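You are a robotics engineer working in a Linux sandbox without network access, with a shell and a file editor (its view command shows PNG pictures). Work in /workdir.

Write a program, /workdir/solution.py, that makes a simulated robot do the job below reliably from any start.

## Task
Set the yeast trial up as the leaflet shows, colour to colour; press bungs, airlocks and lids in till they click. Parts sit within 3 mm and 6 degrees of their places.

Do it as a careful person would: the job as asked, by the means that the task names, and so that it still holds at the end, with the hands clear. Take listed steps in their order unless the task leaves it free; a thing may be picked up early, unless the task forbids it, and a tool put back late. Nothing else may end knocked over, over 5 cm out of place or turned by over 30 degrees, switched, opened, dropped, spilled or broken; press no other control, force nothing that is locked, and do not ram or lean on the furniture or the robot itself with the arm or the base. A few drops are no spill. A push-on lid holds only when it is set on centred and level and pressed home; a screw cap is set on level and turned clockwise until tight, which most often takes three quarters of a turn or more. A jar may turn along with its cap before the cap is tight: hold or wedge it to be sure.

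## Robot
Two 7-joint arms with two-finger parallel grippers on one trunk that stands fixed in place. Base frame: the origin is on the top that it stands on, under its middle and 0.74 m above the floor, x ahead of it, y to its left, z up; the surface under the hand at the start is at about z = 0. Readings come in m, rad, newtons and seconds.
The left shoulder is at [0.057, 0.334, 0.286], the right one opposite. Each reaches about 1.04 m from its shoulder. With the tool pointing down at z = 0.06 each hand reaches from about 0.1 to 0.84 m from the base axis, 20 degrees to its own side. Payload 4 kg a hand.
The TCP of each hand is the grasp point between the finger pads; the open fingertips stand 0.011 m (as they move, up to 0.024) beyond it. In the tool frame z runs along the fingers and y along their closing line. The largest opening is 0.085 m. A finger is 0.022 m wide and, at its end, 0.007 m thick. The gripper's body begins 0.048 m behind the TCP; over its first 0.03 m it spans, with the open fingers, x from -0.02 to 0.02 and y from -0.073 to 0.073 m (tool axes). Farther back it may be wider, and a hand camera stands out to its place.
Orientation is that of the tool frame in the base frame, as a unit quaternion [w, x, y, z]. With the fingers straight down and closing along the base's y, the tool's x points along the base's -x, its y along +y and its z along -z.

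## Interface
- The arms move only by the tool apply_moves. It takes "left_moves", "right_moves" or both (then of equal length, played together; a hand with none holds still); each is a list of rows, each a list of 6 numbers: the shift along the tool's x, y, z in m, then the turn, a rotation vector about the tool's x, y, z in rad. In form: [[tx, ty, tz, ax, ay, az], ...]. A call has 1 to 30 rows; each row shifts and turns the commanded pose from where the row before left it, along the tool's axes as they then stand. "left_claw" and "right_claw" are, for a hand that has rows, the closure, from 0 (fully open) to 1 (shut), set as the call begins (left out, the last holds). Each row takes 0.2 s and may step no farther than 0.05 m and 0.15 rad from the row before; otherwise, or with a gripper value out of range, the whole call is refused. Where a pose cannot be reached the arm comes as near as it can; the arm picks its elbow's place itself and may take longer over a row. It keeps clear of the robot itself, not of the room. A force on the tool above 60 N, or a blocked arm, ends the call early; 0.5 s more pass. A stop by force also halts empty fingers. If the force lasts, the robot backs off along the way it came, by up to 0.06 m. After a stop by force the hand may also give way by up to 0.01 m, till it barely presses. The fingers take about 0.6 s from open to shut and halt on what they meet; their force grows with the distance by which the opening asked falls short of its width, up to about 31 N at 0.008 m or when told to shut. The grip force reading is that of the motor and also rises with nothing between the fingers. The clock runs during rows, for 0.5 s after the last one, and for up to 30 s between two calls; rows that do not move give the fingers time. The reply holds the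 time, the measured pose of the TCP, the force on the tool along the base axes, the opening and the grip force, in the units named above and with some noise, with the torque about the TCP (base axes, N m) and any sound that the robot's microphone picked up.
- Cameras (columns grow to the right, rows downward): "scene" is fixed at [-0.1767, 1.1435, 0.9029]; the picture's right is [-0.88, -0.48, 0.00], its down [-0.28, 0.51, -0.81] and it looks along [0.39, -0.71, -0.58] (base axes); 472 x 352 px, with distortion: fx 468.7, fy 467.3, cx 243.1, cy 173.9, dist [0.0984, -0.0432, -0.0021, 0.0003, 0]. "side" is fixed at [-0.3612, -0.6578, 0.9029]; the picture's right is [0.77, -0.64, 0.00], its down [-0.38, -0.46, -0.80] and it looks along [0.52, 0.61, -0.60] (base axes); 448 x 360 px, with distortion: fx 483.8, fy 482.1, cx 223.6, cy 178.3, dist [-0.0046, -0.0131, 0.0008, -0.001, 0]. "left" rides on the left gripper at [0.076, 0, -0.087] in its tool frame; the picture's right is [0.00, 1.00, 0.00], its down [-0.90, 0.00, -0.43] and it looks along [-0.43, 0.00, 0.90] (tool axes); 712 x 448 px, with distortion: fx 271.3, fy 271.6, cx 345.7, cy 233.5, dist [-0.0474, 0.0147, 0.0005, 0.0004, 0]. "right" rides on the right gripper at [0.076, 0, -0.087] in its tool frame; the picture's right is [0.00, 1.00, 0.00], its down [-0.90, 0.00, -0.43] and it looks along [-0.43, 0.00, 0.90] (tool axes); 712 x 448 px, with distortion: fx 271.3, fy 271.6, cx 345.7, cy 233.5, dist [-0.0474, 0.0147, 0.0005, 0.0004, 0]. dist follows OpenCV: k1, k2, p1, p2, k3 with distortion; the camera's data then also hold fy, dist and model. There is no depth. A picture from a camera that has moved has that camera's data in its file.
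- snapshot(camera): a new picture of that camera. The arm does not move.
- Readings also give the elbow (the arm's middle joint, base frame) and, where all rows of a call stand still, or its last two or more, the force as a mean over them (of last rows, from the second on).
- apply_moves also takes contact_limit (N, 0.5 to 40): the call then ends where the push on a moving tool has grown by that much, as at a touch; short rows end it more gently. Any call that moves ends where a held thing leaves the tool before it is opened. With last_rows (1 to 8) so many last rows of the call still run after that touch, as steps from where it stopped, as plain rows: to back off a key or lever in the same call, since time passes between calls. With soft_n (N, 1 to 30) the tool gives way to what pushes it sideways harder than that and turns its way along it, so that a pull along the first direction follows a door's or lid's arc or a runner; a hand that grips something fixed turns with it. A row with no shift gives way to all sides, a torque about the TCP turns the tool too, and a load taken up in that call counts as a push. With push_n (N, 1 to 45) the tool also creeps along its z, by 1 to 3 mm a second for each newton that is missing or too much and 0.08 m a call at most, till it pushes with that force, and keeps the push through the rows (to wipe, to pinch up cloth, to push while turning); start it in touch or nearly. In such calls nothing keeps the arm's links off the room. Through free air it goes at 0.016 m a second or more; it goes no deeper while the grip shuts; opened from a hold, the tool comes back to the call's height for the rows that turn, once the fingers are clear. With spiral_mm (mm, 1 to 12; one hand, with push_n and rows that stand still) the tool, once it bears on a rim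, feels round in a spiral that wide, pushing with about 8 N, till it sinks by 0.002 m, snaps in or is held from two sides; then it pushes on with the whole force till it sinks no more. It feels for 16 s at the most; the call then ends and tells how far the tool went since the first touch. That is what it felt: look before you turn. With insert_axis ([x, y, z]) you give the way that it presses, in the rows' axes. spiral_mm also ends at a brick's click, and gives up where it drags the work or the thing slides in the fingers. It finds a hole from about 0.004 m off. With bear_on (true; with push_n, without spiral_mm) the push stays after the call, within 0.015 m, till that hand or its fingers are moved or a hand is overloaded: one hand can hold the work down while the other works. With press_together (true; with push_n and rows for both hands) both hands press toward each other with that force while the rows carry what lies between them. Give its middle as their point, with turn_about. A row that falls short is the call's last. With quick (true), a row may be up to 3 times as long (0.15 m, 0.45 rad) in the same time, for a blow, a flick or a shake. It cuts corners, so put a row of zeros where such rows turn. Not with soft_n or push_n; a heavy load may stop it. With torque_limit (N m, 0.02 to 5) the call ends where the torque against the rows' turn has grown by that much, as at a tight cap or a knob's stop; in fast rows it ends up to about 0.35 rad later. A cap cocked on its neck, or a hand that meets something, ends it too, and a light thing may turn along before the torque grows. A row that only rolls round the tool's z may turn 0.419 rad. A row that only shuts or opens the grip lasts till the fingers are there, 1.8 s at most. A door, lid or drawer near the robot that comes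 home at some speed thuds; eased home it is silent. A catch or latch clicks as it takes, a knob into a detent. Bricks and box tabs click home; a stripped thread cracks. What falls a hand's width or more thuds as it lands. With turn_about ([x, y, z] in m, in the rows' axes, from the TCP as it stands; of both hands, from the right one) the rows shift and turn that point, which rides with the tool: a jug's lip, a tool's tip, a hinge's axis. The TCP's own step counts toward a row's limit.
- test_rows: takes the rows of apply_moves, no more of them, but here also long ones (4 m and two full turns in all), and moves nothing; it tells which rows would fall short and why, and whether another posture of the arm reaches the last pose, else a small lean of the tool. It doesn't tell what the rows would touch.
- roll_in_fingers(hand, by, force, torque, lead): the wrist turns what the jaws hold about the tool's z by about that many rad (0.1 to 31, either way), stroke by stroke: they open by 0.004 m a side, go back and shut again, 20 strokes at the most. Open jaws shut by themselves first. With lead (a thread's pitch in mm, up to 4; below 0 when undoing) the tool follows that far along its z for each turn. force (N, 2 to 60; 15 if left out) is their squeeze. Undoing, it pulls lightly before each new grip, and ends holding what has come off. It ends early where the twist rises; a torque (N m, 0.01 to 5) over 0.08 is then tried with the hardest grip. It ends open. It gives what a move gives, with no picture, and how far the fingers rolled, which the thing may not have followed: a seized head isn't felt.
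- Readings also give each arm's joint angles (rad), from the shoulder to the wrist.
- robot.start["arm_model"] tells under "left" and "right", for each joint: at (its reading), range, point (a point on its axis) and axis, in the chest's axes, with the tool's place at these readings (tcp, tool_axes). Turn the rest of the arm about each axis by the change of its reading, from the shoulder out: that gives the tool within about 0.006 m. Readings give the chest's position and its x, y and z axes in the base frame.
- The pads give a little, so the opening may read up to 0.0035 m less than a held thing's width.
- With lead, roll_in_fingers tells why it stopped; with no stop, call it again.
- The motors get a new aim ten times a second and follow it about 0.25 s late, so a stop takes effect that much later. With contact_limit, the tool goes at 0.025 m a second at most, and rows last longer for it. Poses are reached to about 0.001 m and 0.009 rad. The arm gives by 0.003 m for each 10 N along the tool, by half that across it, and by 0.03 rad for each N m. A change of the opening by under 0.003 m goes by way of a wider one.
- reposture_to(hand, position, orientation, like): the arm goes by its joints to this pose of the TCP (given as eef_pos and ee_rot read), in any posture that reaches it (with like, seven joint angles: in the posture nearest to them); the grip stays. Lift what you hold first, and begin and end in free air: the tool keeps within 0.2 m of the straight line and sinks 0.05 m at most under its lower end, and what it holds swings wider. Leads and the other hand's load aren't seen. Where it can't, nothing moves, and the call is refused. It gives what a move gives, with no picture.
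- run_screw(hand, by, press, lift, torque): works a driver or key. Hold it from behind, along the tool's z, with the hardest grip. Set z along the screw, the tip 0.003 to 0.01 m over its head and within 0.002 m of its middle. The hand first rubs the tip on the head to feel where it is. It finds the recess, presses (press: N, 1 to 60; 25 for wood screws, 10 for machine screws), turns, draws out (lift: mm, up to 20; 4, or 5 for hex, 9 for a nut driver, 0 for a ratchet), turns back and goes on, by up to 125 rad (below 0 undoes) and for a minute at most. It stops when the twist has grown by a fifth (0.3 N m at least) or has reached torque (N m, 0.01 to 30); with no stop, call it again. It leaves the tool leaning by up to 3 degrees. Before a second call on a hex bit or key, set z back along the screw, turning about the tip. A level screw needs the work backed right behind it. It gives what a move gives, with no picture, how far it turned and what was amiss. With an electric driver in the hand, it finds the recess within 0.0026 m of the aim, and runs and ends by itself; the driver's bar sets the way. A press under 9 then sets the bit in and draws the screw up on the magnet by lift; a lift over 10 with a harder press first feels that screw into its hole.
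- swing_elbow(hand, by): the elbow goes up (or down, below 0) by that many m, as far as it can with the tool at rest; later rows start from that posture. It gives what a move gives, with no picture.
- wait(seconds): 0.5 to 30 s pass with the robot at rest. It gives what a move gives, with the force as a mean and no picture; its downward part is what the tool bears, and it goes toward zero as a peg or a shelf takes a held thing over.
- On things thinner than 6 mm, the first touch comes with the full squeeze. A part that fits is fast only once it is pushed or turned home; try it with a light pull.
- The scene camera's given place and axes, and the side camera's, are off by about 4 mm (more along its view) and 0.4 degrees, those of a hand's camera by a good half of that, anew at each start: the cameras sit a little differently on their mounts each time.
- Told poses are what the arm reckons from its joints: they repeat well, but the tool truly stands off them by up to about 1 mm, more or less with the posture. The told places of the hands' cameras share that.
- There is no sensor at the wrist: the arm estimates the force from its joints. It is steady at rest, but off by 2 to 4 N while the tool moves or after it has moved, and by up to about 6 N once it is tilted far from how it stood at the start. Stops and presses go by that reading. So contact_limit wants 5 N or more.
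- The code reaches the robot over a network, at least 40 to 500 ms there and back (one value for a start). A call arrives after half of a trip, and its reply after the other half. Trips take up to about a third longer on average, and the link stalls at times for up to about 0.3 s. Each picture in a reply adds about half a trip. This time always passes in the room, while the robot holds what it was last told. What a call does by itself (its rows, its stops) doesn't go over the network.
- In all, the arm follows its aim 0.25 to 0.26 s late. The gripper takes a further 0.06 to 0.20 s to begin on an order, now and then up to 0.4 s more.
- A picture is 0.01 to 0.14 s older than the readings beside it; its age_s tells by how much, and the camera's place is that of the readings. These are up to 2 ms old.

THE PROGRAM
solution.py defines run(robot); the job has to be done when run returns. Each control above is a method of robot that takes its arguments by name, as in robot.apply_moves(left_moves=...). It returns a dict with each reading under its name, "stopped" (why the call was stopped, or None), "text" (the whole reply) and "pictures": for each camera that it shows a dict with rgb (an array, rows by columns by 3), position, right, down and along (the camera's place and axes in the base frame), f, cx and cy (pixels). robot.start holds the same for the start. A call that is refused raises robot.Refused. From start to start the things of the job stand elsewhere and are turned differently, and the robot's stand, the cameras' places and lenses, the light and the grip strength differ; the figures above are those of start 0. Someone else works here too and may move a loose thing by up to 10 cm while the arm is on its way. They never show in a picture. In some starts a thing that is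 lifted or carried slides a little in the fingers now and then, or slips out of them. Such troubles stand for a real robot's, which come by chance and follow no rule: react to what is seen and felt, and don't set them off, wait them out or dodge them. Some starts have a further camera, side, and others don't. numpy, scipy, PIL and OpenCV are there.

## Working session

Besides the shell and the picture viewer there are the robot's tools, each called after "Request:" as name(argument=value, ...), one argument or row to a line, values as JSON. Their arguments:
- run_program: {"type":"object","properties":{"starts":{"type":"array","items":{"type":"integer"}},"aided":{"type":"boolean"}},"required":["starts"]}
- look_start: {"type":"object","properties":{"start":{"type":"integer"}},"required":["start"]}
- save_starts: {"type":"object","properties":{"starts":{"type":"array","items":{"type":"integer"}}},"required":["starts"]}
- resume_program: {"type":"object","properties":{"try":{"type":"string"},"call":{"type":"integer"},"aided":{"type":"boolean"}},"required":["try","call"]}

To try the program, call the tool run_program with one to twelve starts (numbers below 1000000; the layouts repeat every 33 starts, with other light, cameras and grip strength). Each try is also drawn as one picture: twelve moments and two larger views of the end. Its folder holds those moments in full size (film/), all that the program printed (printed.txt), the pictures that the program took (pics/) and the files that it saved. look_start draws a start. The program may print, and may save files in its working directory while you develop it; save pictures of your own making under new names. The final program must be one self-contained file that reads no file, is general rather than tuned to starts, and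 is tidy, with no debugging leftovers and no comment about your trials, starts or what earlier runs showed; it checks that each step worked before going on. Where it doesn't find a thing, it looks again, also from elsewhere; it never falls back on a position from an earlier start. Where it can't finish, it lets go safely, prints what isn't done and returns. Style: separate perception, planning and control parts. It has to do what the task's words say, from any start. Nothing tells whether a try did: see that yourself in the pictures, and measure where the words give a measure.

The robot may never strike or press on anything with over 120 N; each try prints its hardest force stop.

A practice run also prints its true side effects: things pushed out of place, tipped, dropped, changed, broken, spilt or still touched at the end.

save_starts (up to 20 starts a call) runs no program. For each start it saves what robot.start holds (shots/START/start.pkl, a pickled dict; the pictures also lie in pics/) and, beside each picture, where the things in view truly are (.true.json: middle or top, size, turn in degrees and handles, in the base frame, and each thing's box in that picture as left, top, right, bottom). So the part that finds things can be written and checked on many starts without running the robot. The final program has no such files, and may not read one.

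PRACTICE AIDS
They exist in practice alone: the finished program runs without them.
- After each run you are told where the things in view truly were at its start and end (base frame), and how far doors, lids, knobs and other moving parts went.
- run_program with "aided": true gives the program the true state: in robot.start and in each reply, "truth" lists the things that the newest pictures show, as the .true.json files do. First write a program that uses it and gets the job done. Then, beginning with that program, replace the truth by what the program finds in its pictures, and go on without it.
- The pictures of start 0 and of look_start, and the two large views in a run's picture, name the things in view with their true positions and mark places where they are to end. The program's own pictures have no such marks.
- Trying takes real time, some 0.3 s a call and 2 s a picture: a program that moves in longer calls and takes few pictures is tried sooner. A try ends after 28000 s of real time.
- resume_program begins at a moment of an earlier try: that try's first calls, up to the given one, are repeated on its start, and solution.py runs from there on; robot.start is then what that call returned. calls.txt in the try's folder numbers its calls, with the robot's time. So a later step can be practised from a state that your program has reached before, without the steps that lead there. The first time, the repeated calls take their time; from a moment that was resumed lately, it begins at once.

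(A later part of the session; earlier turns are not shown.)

View /workdir/dev/a.png

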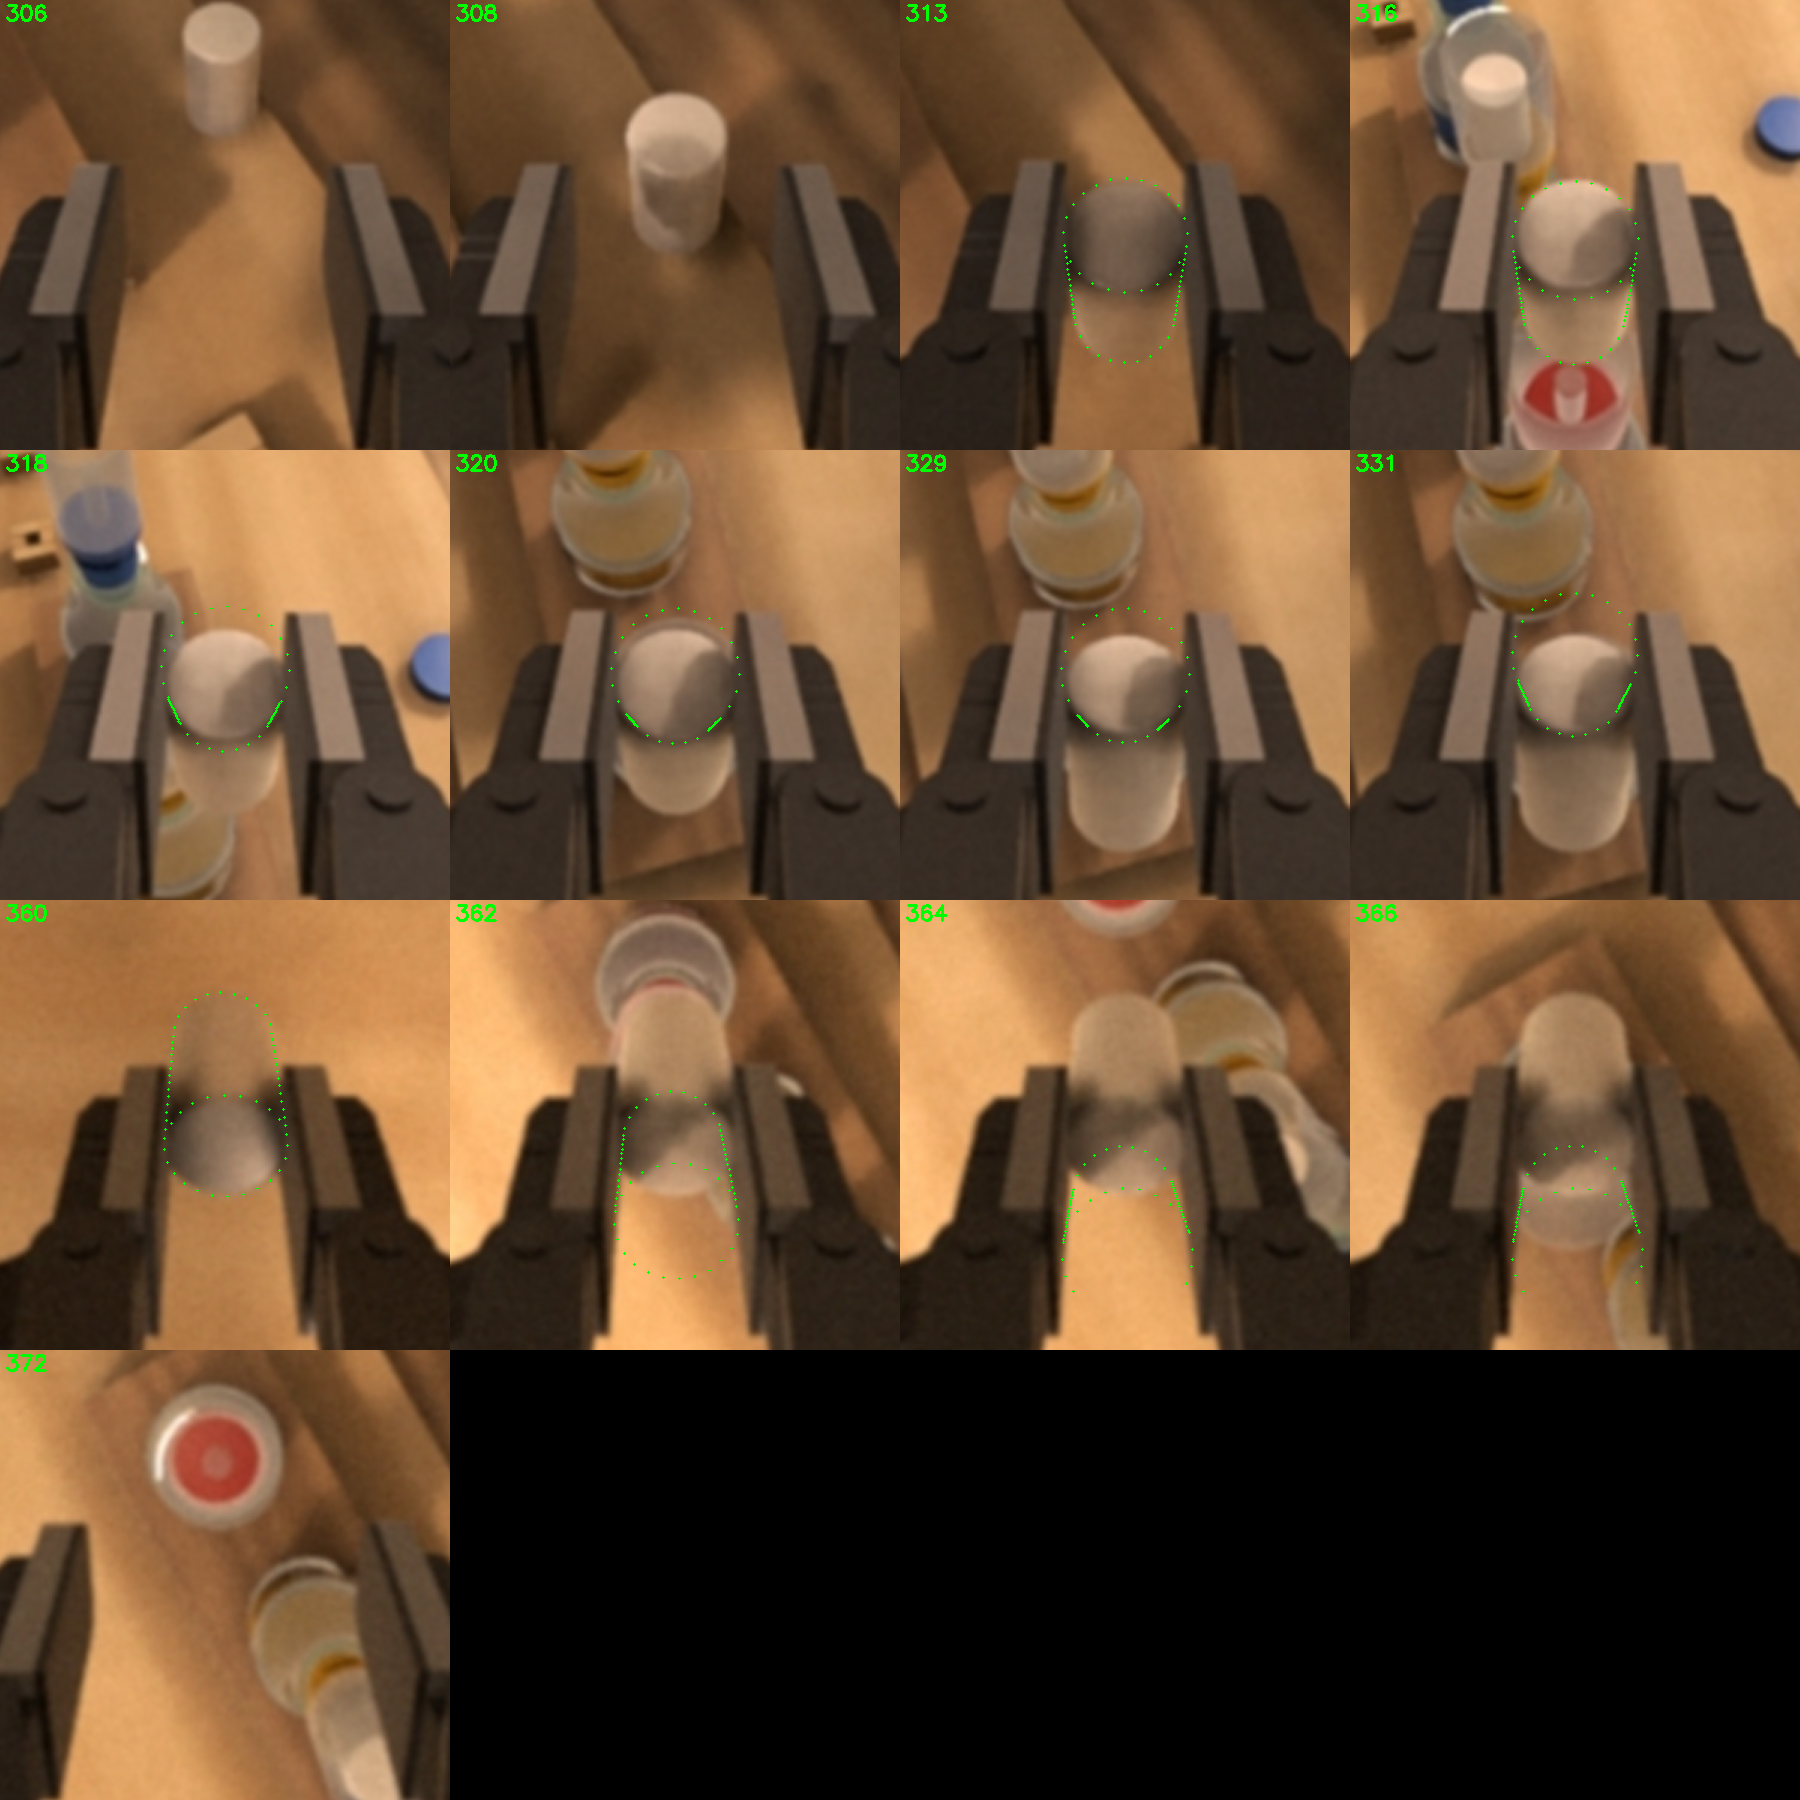

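```bash
cd /workdir; ls; ls dev src; wc -l src/*; cat src/a_geometry.py src/a2_model.py src/a3_scene.py
```

```text
dev
pics
runs
shots
solution.py
src
start0
dev:
__pycache__
a.png
b.png
basic.py
cam.py
common.py
data.py
exp.py
fitik.py
hooks.py
kin.py
l006.png
l009.png
l011.png
lg.sh
list.py
list2.py
m1.png
m2.png
map0.png
map1.png
map2.png
maps.py
mock.py
mont.py
pics.py
pt.py
resume.txt
rp.py
s0_left.png
s0_right.png
s0_scene.png
s0_side.png
survey0.py
survey1.py
sv.py
t1.py
t10.py
t11.py
t12.py
t13.py
t14.py
t2.py
t20.py
t21.py
t22.py
t23.py
t3.py
t30.py
t31.py
t4.py
t5.py
t6.py
t7.py
t8.py
t9.py
tp.py
tp2.py
v1.py
wire.py
wrap.py
x.py

src:
a2_model.py
a3_scene.py
a_geometry.py
b1_pictures.py
b2_finding.py
b3_eyes.py
c1_kinematics.py
c2_planner.py
d2_hands.py
d_control.py
e_job.py
   131 src/a2_model.py
    56 src/a3_scene.py
   197 src/a_geometry.py
   199 src/b1_pictures.py
   363 src/b2_finding.py
   127 src/b3_eyes.py
   126 src/c1_kinematics.py
   362 src/c2_planner.py
   221 src/d2_hands.py
   201 src/d_control.py
   215 src/e_job.py
  2198 total
"""Set up the yeast trial: bottles, bungs, airlocks, bells and lids, colour to colour.

The file has five parts: geometry and the model of the workplace, perception,
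planning, control, and the job itself.  Lengths are in metres and poses are
4 x 4 matrices in the base frame.  A part's frame has its origin at the end that
points down in the finished trial, and its z axis points to the other end.
"""
import functools
import heapq
import itertools
from dataclasses import dataclass, field

import cv2
import numpy as np

# =============================================================================
# Geometry
# =============================================================================

X, Y, Z = np.eye(3)
HANDS = ("left", "right")


def other_hand(hand):
    return HANDS[1 - HANDS.index(hand)]


def norm(v):
    return np.linalg.norm(v, axis=-1)


def unit(v):
    v = np.asarray(v, float)
    return v / np.maximum(norm(v), 1e-12)[..., None]


def dot(a, b):
    return np.sum(a * b, axis=-1)


def heading(angle):
    return np.stack([np.cos(angle), np.sin(angle), np.zeros_like(angle)], axis=-1)


def frame(origin, z=Z, x=None):
    """Pose(s) with this origin and z axis, and an x axis as near to x as can be."""
    z = unit(z)
    if x is None:
        x = np.where(np.abs(z[..., :1]) < 0.9, X, Y)
    origin, z, x = np.broadcast_arrays(np.asarray(origin, float), z, x)
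    x = unit(x - z * dot(x, z)[..., None])
    pose = np.zeros(origin.shape[:-1] + (4, 4))
    pose[..., :3, :] = np.stack([x, np.cross(z, x), z, origin], axis=-1)
    pose[..., 3, 3] = 1
    return pose


def invert(pose):
    return np.linalg.inv(pose)


def transform(pose, points):
    return points @ np.swapaxes(pose[..., :3, :3], -1, -2) + pose[..., None, :3, 3]


def shifted(pose, by):
    """The pose moved along the base axes."""
    out = np.array(pose)
    out[..., :3, 3] += by
    return out


def backed(pose, distance):
    """The pose drawn back along its own z axis."""
    return shifted(pose, -distance * pose[..., :3, 2])


def turned(pose, by, about):
    """The pose turned by a rotation vector about a point, both in the base frame."""
    rotation = rotation_matrix(by)
    out = np.array(pose)
    out[..., :3, :3] = rotation @ pose[..., :3, :3]
    out[..., :3, 3] = about + (rotation @ (pose[..., :3, 3] - about)[..., None])[..., 0]
    return out


def spins(count):
    """Evenly spaced turns about the z axis."""
    return frame(np.zeros(3), Z, heading(np.arange(count) * 2 * np.pi / count))


def rotation_matrix(vector):
    angle = norm(vector)[..., None, None]
    skew = np.cross(np.eye(3), unit(vector)[..., None, :])
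    return np.eye(3) + np.sin(angle) * skew + (1 - np.cos(angle)) * skew @ skew


def rotation_vector(r):
    v = 0.5 * np.stack([r[..., 2, 1] - r[..., 1, 2], r[..., 0, 2] - r[..., 2, 0],
                        r[..., 1, 0] - r[..., 0, 1]], axis=-1)
    return unit(v) * np.arctan2(norm(v), 0.5 * (np.trace(r, axis1=-2, axis2=-1) - 1))[..., None]


def separation(a, b):
    """Distance and angle between two poses."""
    turn = np.swapaxes(a[..., :3, :3], -1, -2) @ b[..., :3, :3]
    return norm(a[..., :3, 3] - b[..., :3, 3]), norm(rotation_vector(turn))


def angle_between(a, b):
    return np.arctan2(norm(np.cross(a, b)), dot(a, b))


def motion(old, new, point):
    """The least motion that takes a point on the z axis of one pose, and that axis, to the other's."""
    start, end = (transform(pose, point[None])[0] for pose in (old, new))
    turn = unit(np.cross(old[:3, 2], new[:3, 2])) * angle_between(old[:3, 2], new[:3, 2])
    return shifted(turned(np.eye(4), turn, start), end - start)


def line(a, b, step, turn=0.14):
    """Poses on the straight way from a (left out) to b."""
    distance, angle = separation(a, b)
    count = int(max(1, np.ceil(distance / step), np.ceil(angle / turn)))
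    share = np.arange(1, count + 1)[:, None] / count
    spin = rotation_vector(a[:3, :3].T @ b[:3, :3])
    poses = np.tile(a, (count, 1, 1))
    poses[:, :3, :3] = a[:3, :3] @ rotation_matrix(share * spin)
    poses[:, :3, 3] += share * (b[:3, 3] - a[:3, 3])
    return poses


@dataclass
class Solid:
    """A box, or a cylinder along its z axis, given by its middle and half sizes."""
    pose: np.ndarray
    half: tuple
    round: bool = False

    @classmethod
    def box(cls, pose, low, high):
        low, high = np.array(low), np.array(high)
        return cls(pose @ frame((low + high) / 2), tuple((high - low) / 2))

    @classmethod
    def rod(cls, a, b, radius):
        a, b = np.asarray(a, float), np.asarray(b, float)
        return cls(frame((a + b) / 2, b - a), (radius, radius, norm(b - a) / 2), True)

    def hull(self):
        """Points on its edges, close enough together to stand for it in a picture."""
        across, along = np.linspace(-1, 1, 9), np.linspace(-1, 1, 25)
        if self.round:
            ring = heading(np.arange(16) * np.pi / 8)
            points = (ring + along[:, None, None] * Z).reshape(-1, 3)
        else:
            points = np.array([np.roll([a, b, t], k) for a in (-1, 1) for b in (-1, 1)
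                               for t in across for k in range(3)])
        return transform(self.pose, points * self.half)

    def distance(self, points):
        local = np.abs((points - self.pose[:3, 3]) @ self.pose[:3, :3])
        if self.round:
            local[..., 0] = local[..., 1] = np.hypot(local[..., 0], local[..., 1])
        over = (local - self.half)[..., int(self.round):]
        return norm(np.maximum(over, 0)) + np.minimum(over.max(axis=-1), 0)

    def hides(self, eye, points):
        """Which of the points lie behind it, seen from the eye."""
        start = (eye - self.pose[:3, 3]) @ self.pose[:3, :3]
        ways = (points - eye) @ self.pose[:3, :3] + 1e-12
        ends = np.array([(sign * np.array(self.half) - start) / ways for sign in (-1, 1)])
        enter, leave = ends.min(axis=0).max(axis=-1), ends.max(axis=0).min(axis=-1)
        if self.round:
            square = dot(ways[:, :2], ways[:, :2])
            middle = -(ways[:, :2] @ start[:2]) / square
            chord = middle ** 2 - (start[:2] @ start[:2] - self.half[0] ** 2) / square
            chord = np.sqrt(np.maximum(chord, 0))
            enter, leave = np.maximum(enter, middle - chord), np.minimum(leave, middle + chord)
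        return np.maximum(enter, 0) < np.minimum(leave, 0.99)


def clearance(centres, radii, solids, enough=0.03):
    """Smallest gap between each set of spheres (..., k, 3) and the solids."""
    points = centres.reshape(-1, 3)
    radii = np.broadcast_to(radii, centres.shape[:-1]).ravel()
    gaps = np.full(len(points), enough)
    squares = dot(points, points)
    for solid in solids if len(points) else ():
        middle = solid.pose[:3, 3]
        reach = norm(np.array(solid.half)) + enough + radii
        near = np.flatnonzero(squares - 2 * points @ middle + middle @ middle < reach ** 2)
        if len(near):
            gaps[near] = np.minimum(gaps[near], solid.distance(points[near]) - radii[near])
    return gaps.reshape(centres.shape[:-1]).min(axis=-1)


# =============================================================================
# The parts and the workplace
# =============================================================================

COLOURS = ("red", "yellow", "blue")
STEPS = ("bottle", "bung", "airlock", "bell", "lid")
CARRIERS = {"bung": "bottle", "airlock": "bung", "bell": "airlock", "lid": "airlock"}


class Shape:
    """A body of revolution.  The profile runs from the foot to the top as (height, radius,
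    surface of the next stretch) in mm; a surface is "tint", "label", "clear" or "hole"."""

    def __init__(self, profile, blocks, seat, depth):
        self.heights, self.radii = np.array([row[:2] for row in profile], float).T / 1000
        self.surfaces = np.array([row[2] for row in profile[:-1]])
        self.length, self.radius = self.heights[-1], self.radii.max()
        self.blocks = np.array(blocks) / 1000    # cylinders around it: from, to, radius
        self.seat = seat / 1000                  # its foot over the bottle's, once it is home
        self.depth = depth / 1000                # how far it goes into what carries it
        self.normals = unit(np.stack([np.diff(self.heights), -np.diff(self.radii)], axis=1))

    def solids(self, pose):
        return [Solid.rod(*transform(pose, np.outer([low, high], Z)), radius)
                for low, high, radius in self.blocks]

    def spheres(self, pose):
        """Points around its outside, as spheres of no size."""
        ring = heading(np.arange(8) * np.pi / 4)
        points = np.vstack([radius * ring + height * Z for low, high, radius in self.blocks
                            for height in np.linspace(low, high, 2 + int((high - low) / 0.025))])
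        return np.hstack([transform(pose, points), np.zeros((len(points), 1))])


SHAPES = {
    "bottle": Shape([(0, 0, "juice"), (0, 27, "juice"), (4, 28, "juice"), (40, 28.3, "label"),
                     (74.5, 28.3, "juice"), (86, 28, "clear"), (95.5, 25.3, "clear"), (103.5, 21, "clear"),
                     (114, 16.2, "clear"), (135, 16.2, "clear"), (135, 0, "")],
                    blocks=[(0, 94, 28), (94, 108, 25), (108, 135, 16.5)], seat=0, depth=30),
    "bung": Shape([(0, 0, "tint"), (0, 10.2, "tint"), (30, 13.5, "tint"), (30, 4.3, "hole"),
                   (30, 0, "")],
                  blocks=[(0, 30, 13.5)], seat=119, depth=16),
    "airlock": Shape([(0, 0, "tint"), (0, 3.7, "tint"), (20, 3.7, "tint"), (20, 7.4, "tint"),
                      (24.5, 7.4, "tint"), (31, 16, "tint"), (37, 16, "clear"), (88, 16, "clear"),
                      (88, 0, "")],
                     blocks=[(0, 20, 4), (20, 27, 10), (27, 88, 16)], seat=129, depth=20),
    "bell": Shape([(0, 0, "clear"), (0, 9.8, "clear"), (36, 9.8, "clear"), (36, 0, "")],
                  blocks=[(0, 36, 10)], seat=166, depth=22),
    "lid": Shape([(0, 0, "tint"), (0, 18.8, "tint"), (13, 18.8, "tint"), (13, 0, "")],
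                 blocks=[(0, 13, 19)], seat=207, depth=10),
}


@dataclass(eq=False)
class Part:
    kind: str
    colour: str
    pose: np.ndarray
    placed: str = None                           # the colour of the stack that it is fitted into
    views: list = field(default_factory=list)    # pictures that show it where it now is

    @property
    def shape(self):
        return SHAPES[self.kind]

    @property
    def axis(self):
        return self.pose[:3, 2]

    @property
    def middle(self):
        return self.pose[:3, 3] + self.axis * self.shape.length / 2

    @property
    def top(self):
        return self.pose[:3, 3] + self.axis * self.shape.length

    def solids(self):
        return self.shape.solids(self.pose)


class Bench:
    """The fixed furniture, in the frame of the bottle holder: x away from the robot."""

    BOARD_TOP, HOLE_FLOOR, HOLDER_TOP = 0.012, 0.020, 0.050
    HOLE_PITCH, HOLE_RADIUS = 0.09, 0.0295
    BOARD = (-0.225, -0.43, -0.05), (0.105, 0.43, BOARD_TOP)
    TABLE = (-0.47, -0.6, -0.05), (0.33, 0.6, 0.0)

    def __init__(self, pose):
        self.pose = pose
        self.ground = Solid.box(pose, (-1, -1.5, -0.2), (0.4, 1.5, 0.0))
        self.board = Solid.box(pose, *self.BOARD)
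        self.table = Solid.box(pose, *self.TABLE)
        self.holder = Solid.box(pose, (-0.046, -0.145, 0), (0.046, 0.145, self.HOLDER_TOP))
        self.sockets = [Solid.box(pose, (0.027, y - 0.013, 0), (0.053, y + 0.013, 0.035))
                        for y in (-0.2, -0.28, -0.36)]
        leaflet = pose @ frame([0.122, 0, 0.1], [0.193, 0, 0.265], X)
        self.stand = [Solid.box(pose, (0.121, -0.237, 0.087), (0.33, 0.237, 0.104)),
                      Solid.box(pose, (0.132, 0.217, 0), (0.33, 0.233, 0.09)),
                      Solid.box(pose, (0.132, -0.233, 0), (0.33, -0.217, 0.09)),
                      Solid.box(leaflet, (-0.006, -0.237, 0.005), (0.025, 0.237, 0.345))]
        self.room = [Solid.box(pose, (0.32, -1.5, 0), (0.6, 1.5, 1.5)),         # wall
                     Solid.box(pose, (0.11, -1.5, 0.65), (0.6, -0.11, 1.5)),    # shelves on it
                     Solid.box(pose, (-0.5, -1.5, 0), (0.6, -0.605, 0.2))]      # next worktop

    def solids(self):
        return [self.ground, self.board, self.holder, *self.room, *self.sockets, *self.stand]

    def hole(self, index):
        """Pose of a bottle that stands in a hole; they count from the left."""
        return self.pose @ frame([0, (1 - index) * self.HOLE_PITCH, self.HOLE_FLOOR])

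    def height(self, points):
        """Height of the table, or the board on it, under these points."""
        return np.where(self.board.distance(points * [1, 1, 0]) < 0, self.BOARD_TOP, 0.0)


CAMERA_POST = [Solid.rod([0, 0, 0], [0, 0, 0.055], 0.054),
               Solid.box(np.eye(4), (-0.115, -0.03, 0.05), (0.058, 0.03, 0.12)),
               Solid.rod([-0.01, 0, 0.12], [-0.2, 0, 0.75], 0.03)]

FULL_OPENING = 0.085
CAMERA_MOUNT = frame([0.0757, 0, -0.0875], [-0.4303, 0, 0.9027], Y)


def fingertip_reach(opening):
    """How far the fingertips stand beyond the TCP; the fingers close on an arc."""
    return np.sqrt(0.05715 ** 2 - (opening / 2 - 0.0051) ** 2) - 0.0322


class Scene:
    """What is known of the workplace."""

    # Until the bench is found: a layer of parts, and a leaflet and shelves all along the wall.
    UNSEEN = [Solid.box(np.eye(4), (0.08, -1, -0.1), (1, 1, 0.16)),
              Solid.box(np.eye(4), (0.46, -1.5, 0.65), (1, 0.1, 1.5)),
              Solid.box(frame([0.44, 0, 0.1], [0.193, 0, 0.265], X), (0, -1, 0), (0.3, 1, 0.35)),
              Solid.box(np.eye(4), (0.66, -1.5, 0), (1, 1.5, 1.5))]

    def __init__(self):
        self.bench = None
        self.order = COLOURS    # of the holes, from the left
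        self.parts = []
        self.ghosts = []        # solids to be kept clear of that are no known part

    def solids(self, but=()):
        if self.bench is None:
            return list(self.UNSEEN)
        return self.bench.solids() + self.ghosts + [solid for part in self.parts if part not in but
                                                    for solid in part.solids()]

    def loose(self, kind=None):
        return [part for part in self.parts if not part.placed and kind in (None, part.kind)]

    def missing(self, kind):
        """The colours of the parts of this kind whose place isn't known; bells have none."""
        known = [part.colour for part in self.parts if part.kind == kind]
        return [None] * (3 - len(known)) if kind == "bell" else [colour for colour in COLOURS if colour not in known]

    def fitted(self, kind, colour):
        return next((part for part in self.parts if (part.kind, part.placed) == (kind, colour)), None)

    def carrier(self, kind, colour):
        """The part that this one is fitted into; None for a bottle."""
        return self.fitted(CARRIERS.get(kind), colour)

    def mouth(self, kind, colour):
        """The middle of the opening that takes this part."""
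        if kind == "bottle":
            return self.bench.hole(self.order.index(colour))[:3, 3] + SHAPES[kind].depth * Z
        return self.carrier(kind, colour).top

    def seat(self, kind, colour):
        """Where this part is when the hand lets go of it."""
        return frame(self.mouth(kind, colour) - SHAPES[kind].depth * Z)

    def stack(self, point):
        """The fitted parts under a point."""
        return [part for part in self.parts if part.placed and norm((part.middle - point)[:2]) < 0.03]

    def finished_stacks(self):
        """The room that the trial takes up once it is complete."""
        return [solid for index in range(3) for shape in SHAPES.values()
                for solid in shape.solids(shifted(self.bench.hole(index), shape.seat * Z))]
```

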